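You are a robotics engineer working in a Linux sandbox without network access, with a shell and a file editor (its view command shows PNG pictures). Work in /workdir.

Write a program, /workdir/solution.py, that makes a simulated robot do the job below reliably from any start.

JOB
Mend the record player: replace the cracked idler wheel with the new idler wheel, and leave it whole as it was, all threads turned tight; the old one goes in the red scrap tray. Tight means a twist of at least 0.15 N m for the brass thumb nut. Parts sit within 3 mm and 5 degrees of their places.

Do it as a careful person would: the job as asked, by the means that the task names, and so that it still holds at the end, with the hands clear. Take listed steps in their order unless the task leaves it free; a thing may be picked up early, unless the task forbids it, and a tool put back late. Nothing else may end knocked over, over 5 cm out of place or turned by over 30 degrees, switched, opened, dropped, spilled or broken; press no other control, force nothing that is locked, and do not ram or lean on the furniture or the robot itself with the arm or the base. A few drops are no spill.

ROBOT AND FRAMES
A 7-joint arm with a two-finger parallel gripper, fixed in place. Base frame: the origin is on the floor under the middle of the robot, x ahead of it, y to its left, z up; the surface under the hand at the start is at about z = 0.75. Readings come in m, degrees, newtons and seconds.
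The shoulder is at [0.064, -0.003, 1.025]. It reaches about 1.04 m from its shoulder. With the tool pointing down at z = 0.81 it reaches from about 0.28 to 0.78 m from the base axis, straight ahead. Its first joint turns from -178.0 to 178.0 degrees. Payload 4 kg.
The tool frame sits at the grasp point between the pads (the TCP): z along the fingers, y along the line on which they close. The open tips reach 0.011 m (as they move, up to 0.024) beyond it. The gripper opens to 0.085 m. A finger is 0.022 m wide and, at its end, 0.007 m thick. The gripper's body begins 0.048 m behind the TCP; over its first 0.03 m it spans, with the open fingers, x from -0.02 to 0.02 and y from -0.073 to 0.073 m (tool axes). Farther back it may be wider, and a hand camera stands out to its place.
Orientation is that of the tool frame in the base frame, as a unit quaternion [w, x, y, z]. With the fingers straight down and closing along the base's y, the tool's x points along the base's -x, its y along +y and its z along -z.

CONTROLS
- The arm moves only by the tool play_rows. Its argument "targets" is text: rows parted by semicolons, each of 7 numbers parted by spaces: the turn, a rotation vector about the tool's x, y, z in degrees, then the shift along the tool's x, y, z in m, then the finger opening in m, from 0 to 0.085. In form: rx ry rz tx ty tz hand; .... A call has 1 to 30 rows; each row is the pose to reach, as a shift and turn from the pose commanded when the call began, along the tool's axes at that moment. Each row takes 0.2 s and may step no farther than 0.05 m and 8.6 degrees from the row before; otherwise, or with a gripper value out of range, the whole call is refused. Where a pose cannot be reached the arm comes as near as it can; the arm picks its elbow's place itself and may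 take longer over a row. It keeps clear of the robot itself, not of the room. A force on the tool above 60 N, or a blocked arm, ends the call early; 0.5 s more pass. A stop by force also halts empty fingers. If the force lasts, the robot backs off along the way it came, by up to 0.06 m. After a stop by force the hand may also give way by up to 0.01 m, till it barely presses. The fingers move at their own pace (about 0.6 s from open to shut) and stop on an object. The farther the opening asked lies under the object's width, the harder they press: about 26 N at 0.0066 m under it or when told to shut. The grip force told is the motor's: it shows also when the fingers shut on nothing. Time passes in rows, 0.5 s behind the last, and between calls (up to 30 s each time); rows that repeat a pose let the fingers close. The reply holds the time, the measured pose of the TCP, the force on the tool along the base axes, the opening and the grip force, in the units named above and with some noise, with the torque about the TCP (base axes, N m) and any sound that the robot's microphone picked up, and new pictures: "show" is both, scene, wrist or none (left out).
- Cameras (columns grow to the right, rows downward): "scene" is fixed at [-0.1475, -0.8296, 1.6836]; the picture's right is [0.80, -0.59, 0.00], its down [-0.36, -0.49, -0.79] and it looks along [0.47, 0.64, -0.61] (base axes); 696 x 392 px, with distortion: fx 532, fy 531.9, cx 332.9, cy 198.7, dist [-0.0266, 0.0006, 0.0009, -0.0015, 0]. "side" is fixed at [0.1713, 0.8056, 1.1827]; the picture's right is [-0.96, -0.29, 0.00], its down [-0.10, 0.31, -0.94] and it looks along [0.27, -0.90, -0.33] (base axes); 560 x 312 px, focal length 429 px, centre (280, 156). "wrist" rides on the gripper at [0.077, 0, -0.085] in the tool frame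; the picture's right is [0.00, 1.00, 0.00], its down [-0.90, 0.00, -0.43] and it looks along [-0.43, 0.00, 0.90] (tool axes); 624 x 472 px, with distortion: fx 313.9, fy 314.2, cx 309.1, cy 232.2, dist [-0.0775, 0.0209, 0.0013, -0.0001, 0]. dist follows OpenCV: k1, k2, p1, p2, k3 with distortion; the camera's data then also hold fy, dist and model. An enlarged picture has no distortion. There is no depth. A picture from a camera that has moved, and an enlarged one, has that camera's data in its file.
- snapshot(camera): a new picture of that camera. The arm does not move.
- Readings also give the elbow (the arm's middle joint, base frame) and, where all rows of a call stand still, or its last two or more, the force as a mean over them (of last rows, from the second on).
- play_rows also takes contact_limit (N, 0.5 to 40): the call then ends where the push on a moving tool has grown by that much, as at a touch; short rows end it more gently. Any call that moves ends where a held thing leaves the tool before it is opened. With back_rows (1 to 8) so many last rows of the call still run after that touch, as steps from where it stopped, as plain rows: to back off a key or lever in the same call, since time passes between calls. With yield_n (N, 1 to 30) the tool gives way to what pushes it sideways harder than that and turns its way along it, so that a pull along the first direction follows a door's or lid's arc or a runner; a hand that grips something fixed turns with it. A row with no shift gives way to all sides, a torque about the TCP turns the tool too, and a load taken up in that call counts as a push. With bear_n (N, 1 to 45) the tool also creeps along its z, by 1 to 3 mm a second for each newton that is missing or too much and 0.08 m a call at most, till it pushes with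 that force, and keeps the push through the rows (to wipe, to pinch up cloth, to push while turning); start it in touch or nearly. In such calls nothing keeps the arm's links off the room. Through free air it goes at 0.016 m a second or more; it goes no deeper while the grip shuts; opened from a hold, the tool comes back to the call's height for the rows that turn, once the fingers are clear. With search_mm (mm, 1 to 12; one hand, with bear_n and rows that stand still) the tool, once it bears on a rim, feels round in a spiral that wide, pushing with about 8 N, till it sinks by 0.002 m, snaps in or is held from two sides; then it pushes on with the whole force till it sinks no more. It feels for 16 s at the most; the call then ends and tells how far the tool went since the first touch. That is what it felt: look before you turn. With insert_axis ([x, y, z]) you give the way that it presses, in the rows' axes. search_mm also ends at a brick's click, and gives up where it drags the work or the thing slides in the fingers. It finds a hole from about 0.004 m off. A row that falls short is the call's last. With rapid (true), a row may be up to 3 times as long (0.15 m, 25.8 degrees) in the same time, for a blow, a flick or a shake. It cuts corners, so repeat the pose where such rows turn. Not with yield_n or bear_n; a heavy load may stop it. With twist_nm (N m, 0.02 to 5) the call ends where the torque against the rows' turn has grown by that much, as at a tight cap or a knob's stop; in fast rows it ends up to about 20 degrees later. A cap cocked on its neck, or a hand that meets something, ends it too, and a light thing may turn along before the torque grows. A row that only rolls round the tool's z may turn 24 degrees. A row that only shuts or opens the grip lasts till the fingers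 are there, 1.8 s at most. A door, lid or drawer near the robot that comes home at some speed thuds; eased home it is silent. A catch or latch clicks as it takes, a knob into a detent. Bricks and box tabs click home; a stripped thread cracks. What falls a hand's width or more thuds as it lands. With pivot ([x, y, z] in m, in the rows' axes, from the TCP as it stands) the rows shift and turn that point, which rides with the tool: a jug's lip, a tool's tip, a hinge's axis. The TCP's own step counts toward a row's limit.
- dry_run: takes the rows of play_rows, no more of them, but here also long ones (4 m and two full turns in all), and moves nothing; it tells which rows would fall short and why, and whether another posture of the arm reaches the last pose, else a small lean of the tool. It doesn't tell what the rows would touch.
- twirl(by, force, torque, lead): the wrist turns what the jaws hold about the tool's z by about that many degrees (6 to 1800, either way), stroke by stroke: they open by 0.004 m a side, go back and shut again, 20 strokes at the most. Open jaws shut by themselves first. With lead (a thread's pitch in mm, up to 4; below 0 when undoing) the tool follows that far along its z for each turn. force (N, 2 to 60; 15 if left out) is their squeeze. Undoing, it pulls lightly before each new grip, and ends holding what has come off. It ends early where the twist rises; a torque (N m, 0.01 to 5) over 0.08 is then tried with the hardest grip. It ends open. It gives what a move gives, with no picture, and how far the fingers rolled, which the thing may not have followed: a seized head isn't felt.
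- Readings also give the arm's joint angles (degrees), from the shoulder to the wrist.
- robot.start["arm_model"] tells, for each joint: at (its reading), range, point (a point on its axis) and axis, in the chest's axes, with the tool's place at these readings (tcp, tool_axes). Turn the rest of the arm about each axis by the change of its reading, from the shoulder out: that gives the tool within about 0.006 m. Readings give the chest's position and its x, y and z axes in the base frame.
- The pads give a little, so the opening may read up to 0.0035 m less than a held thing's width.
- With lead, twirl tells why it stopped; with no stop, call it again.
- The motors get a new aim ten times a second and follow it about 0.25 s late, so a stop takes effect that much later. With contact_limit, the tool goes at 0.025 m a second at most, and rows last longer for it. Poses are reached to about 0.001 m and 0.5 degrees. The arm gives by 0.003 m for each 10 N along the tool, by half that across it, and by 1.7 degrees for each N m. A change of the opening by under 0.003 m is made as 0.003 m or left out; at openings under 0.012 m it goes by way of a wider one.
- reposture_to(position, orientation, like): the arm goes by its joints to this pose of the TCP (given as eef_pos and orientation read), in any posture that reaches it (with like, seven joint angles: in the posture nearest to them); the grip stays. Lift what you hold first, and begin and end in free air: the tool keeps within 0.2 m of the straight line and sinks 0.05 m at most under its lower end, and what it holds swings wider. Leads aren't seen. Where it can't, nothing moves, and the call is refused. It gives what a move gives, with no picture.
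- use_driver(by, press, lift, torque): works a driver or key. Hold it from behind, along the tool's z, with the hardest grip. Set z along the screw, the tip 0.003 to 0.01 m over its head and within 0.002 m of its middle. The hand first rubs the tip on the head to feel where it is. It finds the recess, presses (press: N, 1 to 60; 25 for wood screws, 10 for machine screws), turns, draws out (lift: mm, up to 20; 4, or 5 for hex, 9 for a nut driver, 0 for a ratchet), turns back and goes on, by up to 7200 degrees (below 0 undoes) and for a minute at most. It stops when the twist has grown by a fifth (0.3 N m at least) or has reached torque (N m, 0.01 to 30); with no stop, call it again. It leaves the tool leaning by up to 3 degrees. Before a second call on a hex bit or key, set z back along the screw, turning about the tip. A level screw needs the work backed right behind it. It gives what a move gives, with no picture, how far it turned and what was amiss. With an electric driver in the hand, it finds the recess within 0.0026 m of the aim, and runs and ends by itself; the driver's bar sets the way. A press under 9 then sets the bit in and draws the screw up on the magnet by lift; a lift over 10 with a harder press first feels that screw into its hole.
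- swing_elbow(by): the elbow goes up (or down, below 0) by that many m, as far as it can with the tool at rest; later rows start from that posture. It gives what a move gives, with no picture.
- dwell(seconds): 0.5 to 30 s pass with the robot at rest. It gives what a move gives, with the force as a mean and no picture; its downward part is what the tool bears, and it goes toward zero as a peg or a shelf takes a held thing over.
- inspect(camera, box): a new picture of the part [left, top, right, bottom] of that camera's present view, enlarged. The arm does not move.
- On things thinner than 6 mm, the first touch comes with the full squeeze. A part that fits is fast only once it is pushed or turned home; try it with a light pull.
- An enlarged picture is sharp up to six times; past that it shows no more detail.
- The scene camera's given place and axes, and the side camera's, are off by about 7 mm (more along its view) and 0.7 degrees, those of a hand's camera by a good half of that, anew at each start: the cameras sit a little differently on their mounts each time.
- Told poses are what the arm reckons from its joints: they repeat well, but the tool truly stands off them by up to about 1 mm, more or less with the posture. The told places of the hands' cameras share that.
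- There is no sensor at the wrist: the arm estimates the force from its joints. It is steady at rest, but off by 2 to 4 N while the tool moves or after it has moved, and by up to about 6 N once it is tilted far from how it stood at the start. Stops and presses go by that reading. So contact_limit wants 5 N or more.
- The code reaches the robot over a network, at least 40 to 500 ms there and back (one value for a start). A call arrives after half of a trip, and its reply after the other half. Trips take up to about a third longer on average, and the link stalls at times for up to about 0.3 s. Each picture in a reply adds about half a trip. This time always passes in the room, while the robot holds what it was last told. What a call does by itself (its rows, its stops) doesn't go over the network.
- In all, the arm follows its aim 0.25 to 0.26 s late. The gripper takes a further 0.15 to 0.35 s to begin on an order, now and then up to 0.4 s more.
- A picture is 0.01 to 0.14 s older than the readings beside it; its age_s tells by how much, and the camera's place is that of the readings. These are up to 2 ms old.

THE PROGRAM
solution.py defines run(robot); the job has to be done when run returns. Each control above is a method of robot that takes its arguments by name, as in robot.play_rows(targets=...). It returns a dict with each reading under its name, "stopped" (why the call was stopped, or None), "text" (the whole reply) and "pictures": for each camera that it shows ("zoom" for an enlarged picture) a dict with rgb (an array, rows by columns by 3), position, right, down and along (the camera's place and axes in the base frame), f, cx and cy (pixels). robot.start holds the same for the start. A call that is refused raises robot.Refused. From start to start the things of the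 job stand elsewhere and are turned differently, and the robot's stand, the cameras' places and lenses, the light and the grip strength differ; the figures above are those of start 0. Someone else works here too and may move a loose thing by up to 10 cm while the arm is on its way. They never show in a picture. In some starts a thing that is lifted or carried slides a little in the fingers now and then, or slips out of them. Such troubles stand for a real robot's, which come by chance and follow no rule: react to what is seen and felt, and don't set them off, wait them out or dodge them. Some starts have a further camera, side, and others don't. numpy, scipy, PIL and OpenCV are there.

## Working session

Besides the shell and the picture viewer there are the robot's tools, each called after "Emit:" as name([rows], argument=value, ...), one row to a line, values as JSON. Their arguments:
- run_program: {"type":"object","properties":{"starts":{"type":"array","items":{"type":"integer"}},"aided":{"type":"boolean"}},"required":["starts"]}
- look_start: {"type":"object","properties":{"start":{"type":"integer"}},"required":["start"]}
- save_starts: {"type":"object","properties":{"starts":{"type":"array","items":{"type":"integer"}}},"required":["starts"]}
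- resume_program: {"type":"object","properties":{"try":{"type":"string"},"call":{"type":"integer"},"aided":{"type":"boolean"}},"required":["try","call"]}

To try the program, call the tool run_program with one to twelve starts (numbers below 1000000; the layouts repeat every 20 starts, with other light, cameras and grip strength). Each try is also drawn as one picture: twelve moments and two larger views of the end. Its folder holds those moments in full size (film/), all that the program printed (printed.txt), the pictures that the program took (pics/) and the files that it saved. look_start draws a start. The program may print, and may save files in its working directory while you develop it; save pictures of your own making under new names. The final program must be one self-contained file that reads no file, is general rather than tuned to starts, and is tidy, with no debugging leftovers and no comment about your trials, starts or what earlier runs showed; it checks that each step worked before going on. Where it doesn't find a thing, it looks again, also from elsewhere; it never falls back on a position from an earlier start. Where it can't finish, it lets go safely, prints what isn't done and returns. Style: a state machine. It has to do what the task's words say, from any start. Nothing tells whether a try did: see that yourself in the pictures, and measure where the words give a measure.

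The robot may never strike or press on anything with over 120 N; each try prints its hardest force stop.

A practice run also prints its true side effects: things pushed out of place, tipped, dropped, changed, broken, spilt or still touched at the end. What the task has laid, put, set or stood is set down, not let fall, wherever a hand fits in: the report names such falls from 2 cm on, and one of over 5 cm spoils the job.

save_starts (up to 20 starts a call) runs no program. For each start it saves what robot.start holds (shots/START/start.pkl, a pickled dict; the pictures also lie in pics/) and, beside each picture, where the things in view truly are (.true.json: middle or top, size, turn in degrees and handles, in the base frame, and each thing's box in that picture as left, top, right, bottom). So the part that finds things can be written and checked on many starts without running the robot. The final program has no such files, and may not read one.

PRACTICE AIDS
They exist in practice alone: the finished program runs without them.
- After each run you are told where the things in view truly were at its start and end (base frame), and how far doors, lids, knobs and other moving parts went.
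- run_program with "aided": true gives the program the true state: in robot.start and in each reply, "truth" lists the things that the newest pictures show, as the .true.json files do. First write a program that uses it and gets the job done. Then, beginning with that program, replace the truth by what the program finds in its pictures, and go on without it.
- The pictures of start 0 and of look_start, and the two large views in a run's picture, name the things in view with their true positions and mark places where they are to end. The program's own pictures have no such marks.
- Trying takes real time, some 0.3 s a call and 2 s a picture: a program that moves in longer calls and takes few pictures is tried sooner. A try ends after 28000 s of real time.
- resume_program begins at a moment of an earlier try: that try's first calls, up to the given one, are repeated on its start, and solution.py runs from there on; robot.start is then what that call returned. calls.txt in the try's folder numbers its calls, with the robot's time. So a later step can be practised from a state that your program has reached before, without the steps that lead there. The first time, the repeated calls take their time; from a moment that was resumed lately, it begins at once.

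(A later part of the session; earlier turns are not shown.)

```bash
cd /workdir; cat src/b_vision.py
```

```text
# ---------------------------------------------------------------------------------------------
# Vision
# ---------------------------------------------------------------------------------------------

RING_POINTS = 72
RING_RAYS = np.array([level_ray(a) for a in np.arange(RING_POINTS) * 360.0 / RING_POINTS])

# How far a fit may stray from its first guess: along x, y, z, then about them (radians).
LYING_FLAT = np.array([0.01, 0.01, 0.0003, 1e-5, 1e-5, 1e-5])
ANY_HEIGHT = np.array([0.01, 0.01, 0.02, 1e-5, 1e-5, 1e-5])
ON_A_PIN = np.array([0.0001, 0.0001, 0.02, 1e-5, 1e-5, 1e-5])
ANY_TILT = np.array([0.01, 0.01, 0.02, 0.3, 0.3, 1e-5])
IN_THE_HAND = np.array([0.005, 0.0005, 0.005, 0.01, 0.2, 1e-5])
SLID = np.array([0.001, 0.0005, 0.005, 1e-5, 1e-5, 1e-5])
UNMOVED = np.array([1e-5, 0.0005, 1e-5, 1e-5, 1e-5, 1e-5])
TURNED = np.array([0.01, 0.01, 0.0003, 1e-5, 1e-5, 0.1])

Match = namedtuple('Match', 'pose support')


def told_camera(picture):
    u, _, vt = np.linalg.svd(np.array([picture[k] for k in ('right', 'down', 'along')], float).T)
    return Pose(picture['position'], u @ vt)


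class View:
    """A picture with the pose of its camera and, for the hand camera, that of the tool."""

    def __init__(self, picture, camera, tool=None):
        self.rgb = picture['rgb'].astype(np.float32)
        self.camera, self.tool = camera, tool
        self.focal = np.array([picture['f'], picture.get('fy', picture['f'])])
        self.centre = np.array([picture['cx'], picture['cy']])
        self.distortion = picture.get('dist', np.zeros(5))

    def project(self, points):
        q = self.camera.inward(points)
        x, y = np.moveaxis(np.clip(q[..., :2] / np.maximum(q[..., 2:], 1e-3), -2, 2), -1, 0)
        k1, k2, p1, p2, k3 = self.distortion
        r2 = x * x + y * y
        gain = 1 + r2 * (k1 + r2 * (k2 + r2 * k3))
        return self.centre + self.focal * np.stack([
            x * gain + 2 * p1 * x * y + p2 * (r2 + 2 * x * x),
            y * gain + 2 * p2 * x * y + p1 * (r2 + 2 * y * y)], -1)

    def at_height(self, point, height):
        """The point at that height on the same line of sight."""
        sight = point - self.camera.p
        return self.camera.p + sight * (height - self.camera.p[2]) / sight[2]

    def pixel(self, point):
        """The size of a pixel at that point."""
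        return max(self.camera.inward(point)[2], 0.05) / self.focal[0]

    def colours(self, points):
        """The colours seen at a 2-D array of points, NaN outside the picture."""
        uv = self.project(points).astype(np.float32)
        return cv2.remap(self.rgb, uv[..., 0], uv[..., 1], cv2.INTER_LINEAR,
                         borderValue=(np.nan,) * 3)

    def softened(self, point, size):
        """This view without detail that is smaller than size at that point."""
        view = copy(self)
        view.rgb = cv2.GaussianBlur(self.rgb, (0, 0), max(0.1, 0.35 * size / self.pixel(point)))
        return view

    def colour_round(self, pose, radius, height=0.0):
        """The median colour on a circle about a part's axis."""
        seen = self.colours(pose.outward(radius * RING_RAYS + height * UP)[None])[0]
        seen = seen[np.isfinite(seen[:, 0])]
        return np.median(seen, 0) + 1.0 if len(seen) else np.ones(3)


def level_grid(centre, reach, step):
    ticks = np.arange(-reach, reach, step)
    return np.stack(np.broadcast_arrays(centre[0] + ticks, centre[1] + ticks[:, None], centre[2]), -1)


def outline(ring, eye):
    """Points on a ring as an eye above it sees it, and the directions across it, in its part's frame."""
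    middle = np.array([ring.x, ring.y, 0.0])
    facing = RING_RAYS @ (eye - middle) > ring.radius
    corners = middle + ring.radius * RING_RAYS + np.where(facing, ring.bottom, ring.top)[:, None] * UP
    corners = np.vstack([corners, corners[:1]])
    seen = np.cross(np.diff(corners, axis=0, prepend=corners[:1]), unit(eye - middle))
    along = np.cumsum(np.linalg.norm(seen, axis=1))
    marks = np.linspace(0, along[-1], RING_POINTS, endpoint=False)
    points = np.stack([np.interp(marks, along, column) for column in corners.T], 1)
    return points, unit(np.cross(np.roll(points, -1, 0) - np.roll(points, 1, 0), eye - points))


def trace(view, ring, pose, band):
    """Points of a ring, each with the plane of sight through the strongest edge within band of it."""
    eye = pose.inward(view.camera.p)
    points, across = outline(ring, eye)
    pixel = view.pixel(pose.p)
    step = max(0.5 * pixel, band / 24)
    count = int(max(band, 2 * pixel) / step)
    offsets = step * np.arange(-count - 3, count + 4)
    profiles = view.colours(pose.outward(points[:, None] + offsets[:, None] * across[:, None]))
    in_view = np.isfinite(profiles).all((1, 2))
    change = 6.0 * np.gradient(cv2.GaussianBlur(np.nan_to_num(profiles), (0, 1), 1.5), axis=1)
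    strength = np.linalg.norm(change, axis=2) / 3 ** 0.5
    if ring.contrast:
        strength *= ring.contrast * change.sum(2) < 0
    peak = strength[:, 3:-3].argmax(1) + 3
    before, at, after = (strength[np.arange(RING_POINTS), peak + k] for k in (-1, 0, 1))
    between = 0.5 * (before - after) / np.minimum(before - 2 * at + after, -1e-6)
    found = in_view & (at > 5.0) & (at >= before) & (at >= after)
    sights = unit(points + (offsets[peak] + step * between)[:, None] * across - eye)
    normals = across - sights * np.sum(across * sights, 1, keepdims=True)
    return points[found], normals[found] @ pose.R.T @ view.camera.R


def misfit(camera, points, normals):
    """How far points lie off their traced edges, for a camera pose in the part's frame."""
    return np.sum(camera.inward(points) * normals, 1)


def support(view, rings, pose):
    """The share of the rings that shows as an edge where this pose puts it."""
    camera, pixel = pose.inverse() @ view.camera, view.pixel(pose.p)
    tolerance = max(0.0004, 0.6 * pixel)
    errors = [misfit(camera, *trace(view, ring, pose, 2.5 * tolerance)) for ring in rings]
    return np.mean([np.sum(np.abs(e) < tolerance) for e in errors]) / RING_POINTS


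def fit_rings(view, rings, guess, spread, slack=0.002):
    """Lays a part's rings onto the edges within about slack of a guessed pose."""
    change = np.zeros(6)
    for share in (1.0, 0.6, 0.3, 0.15):
        pose = guess.nudged(change)
        bands = [max(0.0007, min(share * slack * (1 + 25 * ring.radius), 0.5 * ring.radius))
                 for ring in rings]
        edges = [trace(view, ring, pose, band) for ring, band in zip(rings, bands)]
        points, normals = (np.concatenate(column) for column in zip(*edges))
        change = robust_solve(lambda x: misfit(guess.nudged(x).inverse() @ view.camera, points, normals),
                              change, spread, 0.5 * max(max(bands), view.pixel(pose.p)))
    pose = guess.nudged(change)
    return Match(pose, support(view, rings, pose))


def plainest_fit(view, part, free, options):
    """The first of some constrained fits that does about as well as a free one.

    Only small parts need this: their size in the picture tells their distance poorly.
    """
    matches = (fit_rings(view, part.rings, *option) for option in options if part.radius < 0.02)
    return next((match for match in matches if match.support > 0.75 * free.support), free)


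def edge_template(rings, pose, plane, eye, step):
    """The rings' edges, cast from the eye onto a plane, as doubled angles in a complex picture."""
    points = np.array([outline(ring, pose.inward(eye))[0] for ring in rings])
    eye, sights = plane.inward(eye), (pose.outward(points) - eye) @ plane.R
    cast = (eye - sights * eye[2] / sights[..., 2:]) @ [1, 1j, 0] / step
    angles = -np.exp(2j * np.angle(np.roll(cast, -1, 1) - np.roll(cast, 1, 1))).ravel()
    x, y = (np.exp(-0.6 * (np.arange(-16, 17)[:, None] - of(cast).ravel()) ** 2) for of in (np.real, np.imag))
    return (y * angles) @ x.T / (y @ x.T).sum()


def likely_poses(view, rings, planes, reach, count, turns=(np.eye(3),)):
    """The likeliest poses of a part whose rings lie in one of the planes, turned from it in some way."""
    step, anchor = rings[0].radius / 10, 0.5 * (rings[-1].top + rings[-1].bottom) * UP
    found, view = [], view.softened(planes[0].p, step)
    for plane in planes:
        plane = plane @ Pose(anchor)
        grid = plane.outward(level_grid(np.zeros(3), reach + 16 * step, step))
        plan = view.colours(grid)
        seen = cv2.erode(np.isfinite(plan[..., 0]).astype(np.uint8), np.ones((7, 7)))
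        plan = cv2.GaussianBlur(np.nan_to_num(plan), (0, 0), 0.7)
        grain = ((np.gradient(plan, axis=1) + 1j * np.gradient(plan, axis=0)) ** 2).sum(2)
        grain *= seen / (np.abs(grain) + 40.0)
        for R in turns if seen.any() else ():
            pose = plane @ Pose(-R @ anchor, R)
            template = edge_template(rings, pose, plane, view.camera.p, step)
            score = sum(cv2.filter2D(np.float32(of(grain)), -1, np.float32(of(template)),
                                     borderType=cv2.BORDER_CONSTANT) for of in (np.real, np.imag))
            peaks = (score >= cv2.dilate(score, np.ones((7, 7)))) & (score > 0.15)
            found += [(s, p, pose.shifted(p - plane.p)) for s, p in zip(score[peaks], grid[peaks])]
    best = []
    for _, point, pose in sorted(found, key=lambda entry: -entry[0]):
        spot = view.project(point)
        if sum(apart(spot, other) * view.pixel(point) < rings[0].radius for other, _ in best) < 4:
            best.append((spot, pose))
        if len(best) == count:
            break
    return [pose for _, pose in best]


def warmth(colour):
    return (colour[0] - colour[2]) / (colour[0] + colour[2])


def has_its_colours(view, part, pose, grey):
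    """Whether the colours at a pose are the part's; grey is how the camera sees the table."""
    def at(radius, height=0.0):
        return view.colour_round(pose, radius, height) / grey

    if part is PLATTER:
        mat, hub = at(0.05, -0.014), at(0.016)
        return mat.mean() < 0.7 * hub.mean() and mat[0] > mat[1]
    if part is NEW_WHEEL:
        return at(0.021).mean() < min(0.6, 0.8 * at(0.011).mean())
    if part is OLD_WHEEL:
        return warmth(at(0.021)) > max(0.15, warmth(at(0.013)) + 0.08)
    toward = unit(pose.inward(view.camera.p) * [1, 1, 0])
    wall = view.colour_round(pose @ Pose(toward * part.radius), 0.001, -0.5 * part.height) / grey
    top = at(0.6 * part.radius)
    if part is NUT:
        return (max(warmth(top), warmth(wall)) > 0.3 or top.mean() > 1.2) and top[1] > 0.6 * top[0]
    return top.mean() > 0.9 and warmth(top) < 0.16 and wall[1] > 0.8 * wall[0]


def is_red(colours):
    red, green, blue = np.moveaxis(np.nan_to_num(colours), -1, 0)
    return (red > 1.45 * green + 10) & (red > 1.35 * blue + 10) & (green < 1.25 * blue + 8)


def is_teal(colours):
    red, green, blue = np.moveaxis(np.nan_to_num(colours), -1, 0)
    return (green > 1.2 * red + 4) & (blue > 1.05 * red + 4)


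def player_frame(view, origin):
    """The player's frame at this origin, turned to match the rim of its teal case."""
    rim = np.array([(x, y) for a in np.linspace(-0.9, 0.9, 20) for s in (-1, 1) for x, y in ((a, s), (s, a))])
    case = np.concatenate([np.c_[BODY_MIDDLE + rim * np.subtract(BODY_HALF, inset), np.full(len(rim), -0.004)]
                           for inset in np.arange(-0.002, 0.011, 0.002)])
    frames = [Pose(origin, turn(UP, angle)) for angle in range(360)]
    teal = is_teal(view.colours(np.array([frame.outward(case) for frame in frames])))
    best = np.convolve(np.tile(teal.mean(1), 3), [1, 2, 3, 2, 1], 'same')[360:720].argmax()
    return Match(frames[best], teal[best].reshape(-1, len(rim)).any(0).mean())


def find_player(view, rings, centre, reach):
    """The player's frame, found by the first of its rings; centre lies at the deck's height."""
    for guess in likely_poses(view, rings[:1], [Pose(centre)], reach, 5):
        ring = fit_rings(view, rings[:1], guess, ANY_HEIGHT)
        frame = player_frame(view, view.at_height(ring.pose.p, centre[2]))
        if ring.support > 0.4 and frame.support > 0.4:
            return frame.pose
    return None


def calibrate(views, mount, platter):
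    """The camera's mount and the platter's pose that explain all views best, and the mean misfit."""
    traced = []
    for view in views:
        for guess in likely_poses(view, PLATTER.rings[:1], [platter], 0.03, 1):
            pose = fit_rings(view, PLATTER.rings, guess, ANY_TILT, 0.003).pose
            traced += [(view.tool, trace(view, ring, pose, 0.001)) for ring in PLATTER.rings]
    if len(traced) < len(views) * len(PLATTER.rings):
        raise Setback('the platter is missing from a picture')

    def residuals(x):
        frame = platter.shifted(x[6:]).inverse()
        return np.concatenate([misfit(frame @ tool @ mount.nudged(x[:6]), *edges) for tool, edges in traced])

    x, spread = np.zeros(9), np.array([0.002] * 3 + [0.003] * 3 + [0.02] * 3)
    for scale in (0.02, 0.003, 0.0005):
        x = robust_solve(residuals, x, spread, scale)
    return mount.nudged(x[:6]), platter.shifted(x[6:]), np.median(np.abs(residuals(x)))


def tray_is_at(view, tray):
    """Whether the half of the tray's rim that lies toward the camera is where this pose puts it."""
    square = RING_RAYS[:, :2] / np.abs(RING_RAYS[:, :2]).max(1, keepdims=True)
    square = square[RING_RAYS @ tray.inward(view.camera.p) > 0]
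    inside, outside = (np.c_[square * np.add(TRAY_HALF, by), np.full(len(square), TRAY_RIM - TRAY_FLOOR)]
                       for by in (-0.010, 0.016))
    red = is_red(view.colours(tray.outward(np.array([inside, outside]))))
    return red[0].mean() > 0.7 and red[1].mean() < 0.3


def find_tray(view, centre, reach):
    """The frame of the red tray's floor, if the whole tray shows; centre lies on the table."""
    step = 0.002
    grid = level_grid(centre + 0.8 * TRAY_RIM * UP, reach, step)
    red = cv2.morphologyEx(is_red(view.colours(grid)).astype(np.uint8), cv2.MORPH_CLOSE, np.ones((5, 5)))
    for outline in cv2.findContours(red, cv2.RETR_EXTERNAL, cv2.CHAIN_APPROX_SIMPLE)[0]:
        middle, size, angle = cv2.minAreaRect(outline)
        if np.abs(np.sort(size)[::-1] * step / 2 - TRAY_HALF).max() < 0.009:
            x, y = grid[0, 0, :2] + step * np.array(middle)
            return Pose((x, y, centre[2] + TRAY_FLOOR), turn(UP, angle + 90 * (size[0] < size[1])))
    return None


def table_grey(view, player):
    """The colour of the table top round the player."""
    grid = level_grid(player.outward((*BODY_MIDDLE, -DECK_HEIGHT)), 0.3, 0.005)
    gap = Block(player @ Pose((*BODY_MIDDLE, 0)), BODY_HALF).distance(grid)
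    seen = view.colours(grid)[(gap > 0.04) & (gap < 0.13)]
    seen = seen[np.isfinite(seen[:, 0])]
    plain = seen[(np.ptp(seen, axis=1) < 0.25 * seen.max(1)) & (seen.mean(1) > 70)]
    return np.median(plain if len(plain) else seen, 0)


def bare_table(view, grid, grey):
    """Which points of a level grid show plain table top."""
    plan = np.nan_to_num(view.colours(grid)) / grey
    brightness = plan.mean(2)
    tint = np.ptp(cv2.GaussianBlur(plan, (0, 0), 1.0), axis=2) / (brightness + 0.01)
    smooth = np.log(cv2.GaussianBlur(brightness, (0, 0), 0.8) + 0.05)
    edge = np.hypot(*np.gradient(smooth))
    return (brightness > 0.55) & (brightness < 1.4) & (tint < 0.13) & (edge < 0.04)
```

```bash
cd /workdir; cat src/c_arm.py src/d_bench.py
```

```text
# ---------------------------------------------------------------------------------------------
# The arm and its hand camera
# ---------------------------------------------------------------------------------------------

FULL_OPENING = 0.085
GIVE = 0.0005


def tip_reach(opening):
    """How far the fingertips stand out beyond the tool point."""
    return np.sqrt(0.0575 ** 2 - (opening / 2 - 0.0055) ** 2) - 0.033


def hand_points(opening):
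    """Points on the fingers, the body, the camera and its line of sight, in the tool's frame."""
    side, tip = opening / 2, tip_reach(opening)
    sections = [(0.011, side, tip), (0.011, side + 0.007, tip), (0.011, side + 0.012, tip - 0.012),
                (0.014, side + 0.018, tip - 0.035), (0.019, side + 0.030, tip - 0.050),
                (0.020, 0.073, -0.048)]
    fingers = [(a * x, b * y, z) for x, y, z in sections for a in (-1, 0, 1) for b in (-1, 1)]
    camera = [(x, y, -0.065) for x in (0.06, 0.11) for y in (-0.025, 0.0, 0.025)]
    return np.array(fingers + camera + [(0.025, 0.0, -0.005), (0.045, 0.0, -0.035)])


def tool_pose(point, yaw, axis=UP):
    """The tool at a point, its fingers pointing against axis."""
    return Pose(point, tip_over(axis) @ turn(UP, yaw) @ FINGERS_DOWN)


def usual_hold(part, lean):
    """The tool's pose in the frame of a gripped part, whose x points to the camera's side."""
    R = turn((0, 1, 0), -lean) @ turn(UP, 180) @ FINGERS_DOWN
    depth = part.depth - 0.011 * np.sin(np.radians(lean))
    return Pose(-depth * UP - tip_reach(part.width) * R[:, 2], R)


def yaw_of(tool):
    return bearing(-(tip_over(-tool.axis).T @ tool.R)[:, 0])


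class Arm:
    """Moves the tool, watches the grip and takes the hand camera's pictures."""

    def __init__(self, robot):
        self.robot = robot
        self.opening = FULL_OPENING
        self.held = None
        self.sounds = ''
        self.note(robot.start)
        model = robot.start['arm_model']
        joints = np.array(model['point']) + robot.start['chest position']
        self.shoulder = np.array([*joints[0, :2], joints[1, 2]])
        self.span = np.linalg.norm(joints[3] - joints[1]) + np.linalg.norm(joints[5] - joints[3])
        self.hand_length = np.linalg.norm(joints[5] - self.pose.p)
        picture = robot.start['pictures']['wrist']
        self.told_mount = self.mount = self.pose.inverse() @ told_camera(picture)
        self.lens = View(picture, self.mount)

    def note(self, reply):
        w, x, y, z = reply['orientation']
        self.pose = Pose(reply['eef_pos'], Rotation.from_quat([x, y, z, w]).as_matrix())
        self.reply = reply
        self.sounds += str(reply.get('heard', ''))
        return reply

    @property
    def pace(self):
        return 0.016 if self.held else 0.03

    def azimuth(self, point):
        return bearing(point - self.shoulder)

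    def roll(self, tool):
        """The wrist's roll for a tool pose: 0 with the camera on the side away from the robot."""
        return wrap(yaw_of(tool) - self.azimuth(tool.p) + 180.0)

    def facing(self, point, roll):
        return tool_pose(point, self.azimuth(point) + roll - 180.0)

    def reaches(self, tool):
        wrist = tool.p - self.hand_length * tool.axis
        return 0.27 < np.linalg.norm(wrist - self.shoulder) < self.span - 0.012

    def within_reach(self, tool):
        """The pose, leaned toward the robot as far as it takes to reach it."""
        hinge = level_ray(self.azimuth(tool.p) - 90.0)
        leaned = (Pose(tool.p, turn(hinge, lean) @ tool.R) for lean in range(0, 45))
        return next((pose for pose in leaned if self.reaches(pose)), tool)

    def play(self, poses, origin=None, **options):
        """Runs rows through the poses and raises a setback if the held part is gone."""
        origin = (origin or self.pose).inverse()
        rows = []
        for pose in poses:
            step = origin @ pose
            numbers = (*Rotation.from_matrix(step.R).as_rotvec(degrees=True), *step.p, self.opening)
            rows.append(' '.join(f'{n:.5f}' for n in numbers))
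        self.note(self.robot.play_rows(targets=';'.join(rows), **options))
        stopped = self.reply['stopped'] or ''
        if self.held and ('left the tool' in stopped or self.reply['finger_gap'] < 0.6 * self.held.width):
            lost, self.held = self.held, None
            raise Setback(f'the {lost.name} left the fingers')
        return stopped

    def grips(self, part):
        return -0.0045 < self.reply['finger_gap'] - part.width < 0.003

    def set_opening(self, opening):
        self.opening = opening
        self.play([self.pose])

    def route(self, goal):
        """Poses along the straight line to a goal that keep the wrist off its stops."""
        start, wrist = self.pose, self.reply['joint angles'][6]
        roll = wrist + wrap(self.roll(start) - wrist)
        swing = wrap(self.azimuth(goal.p) - self.azimuth(start.p)) + self.roll(goal) - roll
        angle = abs(swing) + np.degrees(np.linalg.norm(goal.axis - start.axis))
        count = int(max(np.linalg.norm(goal.p - start.p) / self.pace, angle / 7.5)) + 1
        return [tool_pose(start.p + s * (goal.p - start.p), yaw_of(start) + s * swing,
                          -unit(start.axis + s * (goal.axis - start.axis)))
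                for s in np.linspace(0, 1, count + 1)]

    def follow(self, route):
        """Moves through free air along a route that may have steps in its height."""
        poses = []
        for last, pose in zip([self.pose] + route, route):
            count = int(np.linalg.norm(pose.p - last.p) / (1.2 * self.pace)) + 1
            poses += [Pose(p, pose.R) for p in np.linspace(last.p, pose.p, count + 1)[1:]]
        poses += route[-1:]
        for first in range(0, len(poses), 22):
            stopped = self.play(poses[first:first + 22], poses[first - 1] if first else None)
            if stopped:
                raise Setback(f'a move ended early: {stopped}')

    def move(self, goal):
        self.follow(self.route(goal)[1:])

    def rise_to(self, height):
        if self.pose.p[2] < height:
            self.move(self.within_reach(Pose((*self.pose.p[:2], height), self.pose.R)))

    def shift(self, way, **options):
        """Moves by a short way from the commanded pose, which differs from the read one in contact."""
        count = int(np.linalg.norm(way) / 0.02) + 1
        return self.play([self.pose.shifted(way * (k + 1) / count) for k in range(count)], **options)

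    def feel(self, way, limit=6.0, expected=None):
        """Moves until something stops the tool and tells whether it did.

        A stop that comes before the expected distance is tested by pressing on a little.
        """
        start, direction, length = self.pose.p, unit(way), np.linalg.norm(way)
        for _ in range(8):
            left = length - (self.pose.p - start) @ direction
            if left < 0.0005 or not self.shift(left * direction, contact_limit=limit):
                return False
            if expected is not None and (self.pose.p - start) @ direction > expected:
                return True
            before = self.pose.p
            self.shift(0.0015 * direction)
            if (self.pose.p - before) @ direction < 0.0006:
                self.shift(-0.0015 * direction)
                return True
        return True

    def press(self, force, **options):
        self.play([self.pose] * 6, bear_n=force, insert_axis=(-UP @ self.pose.R).tolist(), **options)

    def ease_off(self):
        """Takes all but a light touch off what the tool presses down on."""
        excess = self.reply['ft_force'][2] - 4.0
        if excess > 1.0:
            self.shift(GIVE * excess * UP)

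    def comes_away(self):
        """Tries what is gripped with a light pull."""
        start = self.pose.p[2]
        self.shift(0.004 * UP)
        if self.pose.p[2] > start + 0.002:
            return True
        self.shift(-0.004 * UP)
        return False

    def twirl(self, **options):
        self.note(self.robot.twirl(**options))
        self.opening = self.reply['finger_gap']
        return self.reply['stopped'] or ''

    def raise_elbow(self):
        self.note(self.robot.swing_elbow(by=0.3))

    def reposture(self, tool):
        """Goes to a pose high above the table with the elbow up and the wrist in mid range."""
        x, y, z, w = Rotation.from_matrix(tool.R).as_quat().tolist()
        like = [self.azimuth(tool.p), 20.0, 0.0, 80.0, 0.0, 80.0, self.roll(tool)]
        self.note(self.robot.reposture_to(position=tool.p.tolist(), orientation=[w, x, y, z], like=like))

    def view(self, picture):
        tool = Pose(self.pose.p, told_camera(picture).R @ self.told_mount.R.T)
        return View(picture, tool @ self.mount, tool)

    def look(self):
        return self.view(self.robot.snapshot(camera='wrist')['pictures']['wrist'])

    def zoom(self, point, radius):
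        """An enlarged picture of what lies within radius of a point."""
        self.lens.camera = self.pose @ self.mount
        size = np.array(self.lens.rgb.shape[1::-1])
        half = size / 2 * np.clip(2 * radius / self.lens.pixel(point) / size[1], 1 / 6, 1.0)
        middle = np.clip(self.lens.project(point), half, size - half)
        box = [int(n) for n in (*(middle - half), *(middle + half))]
        return self.view(self.robot.inspect(camera='wrist', box=box)['pictures']['zoom'])


# ---------------------------------------------------------------------------------------------
# What is known of the bench
# ---------------------------------------------------------------------------------------------

CLUTTER_HEIGHT = 0.044
CLEARANCE = 0.012
FINGER_ROOM = 0.007


class Bench:
    """The last known poses of the player, the tray and the parts, and the room between them."""

    def __init__(self):
        self.player = self.tray = self.platter_rest = self.grey = None
        self.places = {}

    @property
    def table(self):
        return self.player.p[2] - DECK_HEIGHT

    def on_player(self, xy, height=0.0):
        return self.player @ Pose((*xy, height))

    def over_player(self, point):
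        return Block(self.on_player(BODY_MIDDLE), BODY_HALF).distance(point) < 0

    def move_player(self, player):
        """Notes a new pose of the player, which takes along what lies on it."""
        for part, pose in self.places.items():
            if self.over_player(pose.p):
                self.places[part] = player @ self.player.inverse() @ pose
        self.player = player

    def seat(self, part):
        return self.player @ Pose(SEATS[part])

    def rest(self, part):
        """Where a part is set aside."""
        return self.platter_rest if part is PLATTER else self.on_player(RESTS[part], part.height)

    def pin_length(self, part):
        """How far a part has to rise from its seat to come off its pin."""
        return PIN_TOPS[part] - SEATS[part][2] + part.height

    def height_on_pin(self, part):
        """How far a part lies above its seat, or None if it is not on its pin."""
        pose, seat = self.places.get(part), self.seat(part)
        if pose is None or apart(pose.p, seat.p) > 0.002 or pose.tilt > 4:
            return None
        return pose.p[2] - seat.p[2]

    def is_seated(self, part):
        height = self.height_on_pin(part)
        return height is not None and abs(height) < 0.0018

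    def in_tray(self, part):
        if part not in self.places or self.tray is None:
            return False
        offset = np.abs(self.tray.inward(self.places[part].p))
        return all(offset < (*np.subtract(TRAY_HALF, part.radius), part.height + 0.006))

    def landmarks(self):
        """The rings that show where the player stands, in its own frame."""
        if self.height_on_pin(PLATTER) is None:
            return DECK_RINGS
        x, y, z = self.player.inward(self.places[PLATTER].p)
        return [r._replace(top=r.top + z, bottom=r.bottom + z, x=x, y=y) for r in PLATTER.rings]

    def blocks(self, but):
        """The obstacles on the table, but for one part."""
        at = self.on_player
        blocks = [Block(at(BODY_MIDDLE), BODY_HALF), Block(at(ARM_MIDDLE, ARM_TOP), ARM_HALF),
                  Block(at(SPINDLE, SPINDLE_TOP), radius=0.003), Block(at(POST, POST_TOP), radius=0.003),
                  Block(at(SPINDLE, COLLAR.top), radius=COLLAR.radius), Block(at(MOTOR, MOTOR_TOP), radius=0.004)]
        blocks += [Block(at(knob, KNOB_TOP), radius=0.012) for knob in KNOBS]
        for part, pose in self.places.items():
            if part is not but:
                slope = np.sin(np.radians(pose.tilt))
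                steps = [(part.width / 2, 0.0), (part.radius, part.rings[0].top)]
                blocks += [Block(Pose(pose.p + (z + slope * r) * UP), radius=r) for r, z in steps]
        return blocks

    def lying_height(self, part, point):
        """The height of a part's top if it lies flat on what is under this point."""
        tops = [block.top for block in self.blocks(part)
                if block.distance(point) < 0 and block.top < point[2]]
        return max(tops + [self.table]) + part.height

    def may_lie_at(self, part, point):
        ground = self.player.p[2] if self.over_player(point) else self.table
        return -0.006 < point[2] - part.height - ground < 0.075

    def safe_height(self, tool, opening, part=None, hold=None):
        """The least height at which the tool and a part that it holds pass over everything."""
        points = tool.outward(hand_points(opening))
        margins = np.full(len(points), 0.02)
        if part:
            pose = tool @ hold.inverse()
            drop = part.height + part.radius * np.sin(np.radians(pose.tilt))
            points, margins = np.vstack([points, pose.p - drop * UP]), np.append(margins, part.radius + 0.02)
        lifts = [block.top - points[block.distance(points) < margins, 2].min(initial=9.0)
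                 for block in self.blocks(part)]
        if not self.over_player(tool.p):
            lifts.append(self.table + CLUTTER_HEIGHT - points[:, 2].min())
        return tool.p[2] + max(lifts) + CLEARANCE

    def room(self, tool, part):
        """The room that is left round a hand at a part, counted up to FINGER_ROOM."""
        points = tool.outward(np.vstack([hand_points(part.opening), hand_points(part.width)]))
        return min(block.distance(points[points[:, 2] < block.top]).min(initial=FINGER_ROOM)
                   for block in self.blocks(part))

    def measure(self, view, part, guess):
        """A part's pose near a guess."""
        free = fit_rings(view, part.rings, guess, ANY_TILT)
        point, seat = free.pose.p, self.seat(part).p
        options = [(Pose(view.at_height(point, self.lying_height(part, point))), LYING_FLAT)]
        if apart(point, seat) < 0.005:
            sight = point - view.camera.p
            nearest = point + sight * ((seat - point)[:2] @ sight[:2]) / (sight[:2] @ sight[:2])
            options.insert(0, (Pose((*seat[:2], nearest[2])), ON_A_PIN))
        return plainest_fit(view, part, free, options)

    def recognise(self, view, part, planes, reach, count):
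        """The poses at which a part seems to show, the best first."""
        matches = [self.measure(view, part, guess)
                   for guess in planes[:1] + likely_poses(view, part.rings[:1], planes, reach, count)]
        return [match.pose for match in sorted(matches, key=lambda match: -match.support)
                if match.support > 0.45 and self.may_lie_at(part, match.pose.p)
                and has_its_colours(view, part, match.pose, self.grey)]
```

```bash
cd /workdir; cat src/e_worker.py
```

```text
# ---------------------------------------------------------------------------------------------
# Looking for parts and handling them
# ---------------------------------------------------------------------------------------------

LOOKOUT_HEIGHT = 0.32
HOVER = 0.026
MAX_TWIRLS = 8
ROUND_THE_PLAYER = [(x, y) for y in (0.10, -0.10, 0.30) for x in (-0.22, 0.32, 0.05, -0.44, 0.54)]
TILTS = [turn(level_ray(way), angle) for angle in (18, 34) for way in range(0, 360, 45)]


class Worker:
    """Finds, takes, carries and fits parts, and checks each of these."""

    def __init__(self, arm, bench):
        self.arm, self.bench = arm, bench
        self.hold = None
        self.missed_grips = Counter()

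    def travel(self, goal):
        """Goes over what is in the way: level with an empty hand, and low with a part."""
        arm = self.arm
        route = arm.route(goal)
        opening = arm.held.width if arm.held else arm.opening
        safe = np.array([self.bench.safe_height(pose, opening, arm.held, self.hold) for pose in route])
        safe = np.minimum(np.maximum.accumulate(safe), np.maximum.accumulate(safe[::-1])[::-1])
        safe = np.maximum(safe, (min if arm.held else max)(arm.pose.p[2], goal.p[2]))
        if apart(arm.pose.p, goal.p) > 0.002 or len(route) > 4:
            route = [arm.within_reach(Pose((*pose.p[:2], z), pose.R)) for pose, z in zip(route, safe)]
            arm.follow(route)
        arm.move(goal)

    def look_down_on(self, point):
        """Goes where the camera overlooks the table round a point, above all that stands there."""
        arm = self.arm
        if not arm.held:
            arm.opening = FULL_OPENING
        height = self.bench.table + LOOKOUT_HEIGHT
        out = np.clip(apart(point, arm.shoulder) + 0.03, 0.33, 0.68)
        place = arm.shoulder + out * level_ray(arm.azimuth(point))
        arm.rise_to(height)
        arm.move(arm.within_reach(arm.facing((*place[:2], height), 0)))

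    def lookouts(self, first=None):
        """Overlooks one point of the table after another, by their distance from a first one."""
        points = [self.bench.on_player(xy, -DECK_HEIGHT).p for xy in ROUND_THE_PLAYER]
        if first is not None:
            points = [np.array([*first[:2], self.bench.table])] + sorted(points, key=lambda p: apart(p, first))
        for point in points:
            self.look_down_on(point)
            yield point

    def pick_out(self, view, part, point, reach):
        """Finds a part in a picture from above and makes sure of it in an enlarged one."""
        bench = self.bench
        levels = [Pose((*point[:2], bench.table + part.height + z)) for z in (0.01, DECK_HEIGHT + 0.01)]
        for turns in ([np.eye(3)], TILTS):
            planes = [Pose(level.p, R) for level in levels for R in turns]
            for guess in bench.recognise(view, part, planes, reach, 12)[:3]:
                enlarged = self.arm.zoom(guess.p, part.radius + 0.015)
                for pose in bench.recognise(enlarged, part, [guess], 0.005, 2):
                    bench.places[part] = pose
                    return True
        return False

    def search(self, part):
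        """Looks for a part, first under the hand and then all round the player."""
        for point in self.lookouts(self.arm.pose.p):
            if self.pick_out(self.arm.zoom(point + 0.03 * UP, part.radius + 0.12), part, point, 0.17):
                return
        raise Setback(f'the {part.name} is nowhere to be seen')

    def search_tray(self, near):
        for point in self.lookouts(near):
            self.bench.tray = find_tray(self.arm.look(), point, 0.3)
            if self.bench.tray:
                return
        raise Setback('the scrap tray is nowhere to be seen')

    def track_player(self):
        """Corrects the player's pose from where the hand is; finds it anew if it has been moved."""
        bench, rings = self.bench, self.bench.landmarks()
        match = fit_rings(self.arm.look(), rings, bench.player, TURNED, 0.003)
        if match.support > 0.35:
            bench.move_player(Pose((*match.pose.p[:2], bench.player.p[2]), match.pose.R))
            return
        for _ in self.lookouts(bench.player.p):
            player = find_player(self.arm.look(), rings, bench.player.p, 0.15)
            if player:
                bench.move_player(player)
                break
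        raise Setback('the player did not show where it had been')

    def stance(self, part, pose, holds):
        """The tool's pose for one of these holds on a part that leaves the fingers most room."""
        arm = self.arm
        liked = (0, 50, -50, 90)[self.missed_grips[part] % 4]
        upright = tip_over(pose.axis) if pose.tilt > 3 else np.eye(3)
        options = []
        for rank, hold in enumerate(holds):
            for roll in range(-150, 151, 10):
                tool = Pose(pose.p, upright @ turn(UP, arm.azimuth(pose.p) + roll)) @ hold
                merit = self.bench.room(tool, part) - 0.00003 * abs(roll - liked) - 0.0005 * rank
                options.append((merit - (not arm.reaches(tool.shifted(2 * HOVER * UP))), tool))
        return arm.within_reach(max(options, key=lambda option: option[0])[1])

    def grip_pose(self, part):
        holds = [usual_hold(part, lean) for lean in range(part.lean, 25, 4)]
        return self.stance(part, self.bench.places[part], holds)

    def look_at(self, part):
        """Measures a part that is expected under the hand, and tells whether it is there."""
        bench = self.bench
        guess = bench.places.pop(part)
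        view = self.arm.zoom(guess.p, part.radius + 0.012)
        for pose in bench.recognise(view, part, [guess], 0.01, 3):
            bench.places[part] = pose
            return True
        return False

    def hover_over(self, part):
        """Brings the open hand over a part, wherever that is by now."""
        places = self.bench.places
        for _ in range(5):
            if part not in places:
                self.search(part)
            expected = places[part]
            self.arm.opening = part.opening
            self.travel(self.grip_pose(part).shifted(HOVER * expected.axis))
            if self.bench.height_on_pin(part) is not None:
                self.track_player()
            if self.look_at(part) and apart(places[part].p, expected.p) < 0.004:
                return
        raise Setback(f'the {part.name} does not show from close by')

    def straddle(self, part):
        """Lowers the open fingers round a part."""
        self.hover_over(part)
        arm, axis, grip = self.arm, self.bench.places[part].axis, self.grip_pose(part)
        arm.move(grip.shifted(HOVER * axis))
        arm.feel(grip.p - arm.pose.p)
        if np.linalg.norm(arm.pose.p - grip.p) > 0.003:
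            self.missed_grips[part] += 1
            raise Setback(f'the fingers met something beside the {part.name}')

    def close_on(self, part):
        self.arm.set_opening(0.0)
        if not self.arm.grips(part):
            self.missed_grips[part] += 1
            self.arm.set_opening(part.opening)
            raise Setback(f'the fingers did not close on the {part.name}')

    def lift(self, part):
        """Draws a gripped part off its pin or its support."""
        bench, arm = self.bench, self.arm
        height = bench.height_on_pin(part)
        pose = bench.places.pop(part)
        facing = bearing(tip_over(pose.axis).T @ arm.pose.R[:, 0])
        self.hold = Pose(pose.p, tip_over(pose.axis) @ turn(UP, facing)).inverse() @ arm.pose
        arm.held, arm.opening, arm.sounds = part, 0.0, ''
        way = CLEARANCE + (0.0 if height is None else bench.pin_length(part) - height)
        if arm.shift(way * UP, contact_limit=30):
            raise Setback(f'the {part.name} is stuck')

    def turn_nut(self, direction, **options):
        """Turns the straddled nut some way, and withdraws unless it has come off in the fingers."""
        arm = self.arm
        stopped = arm.twirl(by=1800 * direction, lead=1000 * THREAD_PITCH * direction, **options)
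        if direction < 0 and arm.grips(NUT):
            self.bench.places[NUT] = arm.pose @ usual_hold(NUT, 0).inverse()
            self.lift(NUT)
        else:
            arm.shift(HOVER * UP)
        arm.raise_elbow()
        return stopped

    def take(self, part):
        """Ends with the part held clear of its place; the nut is unscrewed if it is on the spindle."""
        arm = self.arm
        for _ in range(MAX_TWIRLS):
            if arm.held is part:
                return
            self.straddle(part)
            height = self.bench.height_on_pin(NUT) if part is NUT else None
            if height is None or height > THREAD_LENGTH - THREAD_PITCH:
                self.close_on(part)
                if height is None or arm.comes_away():
                    self.lift(part)
                    continue
            self.turn_nut(-1, force=25)
        raise Setback(f'the {part.name} has not come off')

    def held_pose(self):
        return self.arm.pose @ self.hold.inverse()

    def check_hold(self):
        """Measures how the part lies in the fingers, in which it may have slid or tipped."""
        arm, part, expected = self.arm, self.arm.held, self.held_pose()
        view = arm.zoom(expected.p, part.radius + 0.012)
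        planes = [expected @ Pose((0, 0, 0), turn((0, 1, 0), tilt)) for tilt in (0, -15, 15)]
        guesses = [expected] + likely_poses(view, part.rings[:1], planes, 0.012, 3)
        matches = [fit_rings(view, part.rings, guess, IN_THE_HAND) for guess in guesses]
        free = max(matches, key=lambda match: match.support + 0.05 * (match is matches[0]))
        best = plainest_fit(view, part, free, [(expected, UNMOVED), (expected, SLID)])
        if best.support < 0.35:
            raise Setback(f'the {part.name} does not show between the fingers')
        self.hold = best.pose.inverse() @ arm.pose

    def bring_over(self, target, height, watch=lambda: None):
        """Holds the part level over target(), which watch() may correct once the hand is there."""
        arm, part = self.arm, self.arm.held
        self.travel(arm.within_reach(self.stance(part, target(), [self.hold]).shifted(height * UP)))
        for _ in range(3):
            watch()
            self.check_hold()
            held = self.held_pose()
            level = Pose(target().p + height * UP, tip_over(held.axis).T @ held.R)
            arm.move(arm.within_reach(level @ self.hold))
            if apart(held.p, level.p) < 0.003 and held.tilt < 4:
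                return

    def let_go(self):
        """Takes the push off the part, opens the fingers and draws them up."""
        arm, part = self.arm, self.arm.held
        arm.ease_off()
        self.bench.places[part] = Pose(self.held_pose().p)
        arm.held = None
        arm.set_opening(part.opening)
        arm.shift(HOVER * UP)

    def set_down(self, target, watch=lambda: None):
        """Sets the held part down by touch and looks that it lies there."""
        part = self.arm.held
        self.bring_over(target, 0.015 if self.bench.over_player(target().p) else 0.055, watch)
        way = self.held_pose().p[2] - target().p[2]
        if not self.arm.feel(-(way + 0.006) * UP, expected=way - 0.002):
            raise Setback(f'nothing was felt under the {part.name}')
        if self.held_pose().p[2] - target().p[2] > 0.005:
            raise Setback(f'the {part.name} met something on its way down')
        self.let_go()
        if not self.look_at(part):
            raise Setback(f'the {part.name} does not lie where it was set down')

    def set_aside(self, part):
        self.take(part)
        self.set_down(lambda: self.bench.rest(part))

    def slide_on(self, part, short=0.0):
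        """Lowers a part onto its pin until it stands no more than short above its seat."""
        arm, bench = self.arm, self.bench
        self.take(part)
        self.bring_over(lambda: bench.seat(part), bench.pin_length(part) + CLEARANCE,
                        (lambda: None) if part is PLATTER else self.track_player)

        def left():
            return self.held_pose().p[2] - bench.seat(part).p[2] - short

        arm.feel(-(left() + 0.004) * UP, expected=left() - 0.0015)
        if left() > 0.003:
            arm.press(9, search_mm=4)
            arm.feel(-(left() + 0.004) * UP, expected=left() - 0.0015)
        if not -0.004 - short < left() < 0.003:
            raise Setback(f'the {part.name} did not go onto its pin')

    def leave_seated(self):
        part = self.arm.held
        self.let_go()
        if not (self.look_at(part) and self.bench.is_seated(part)):
            raise Setback(f'the {part.name} does not sit in its place')
```

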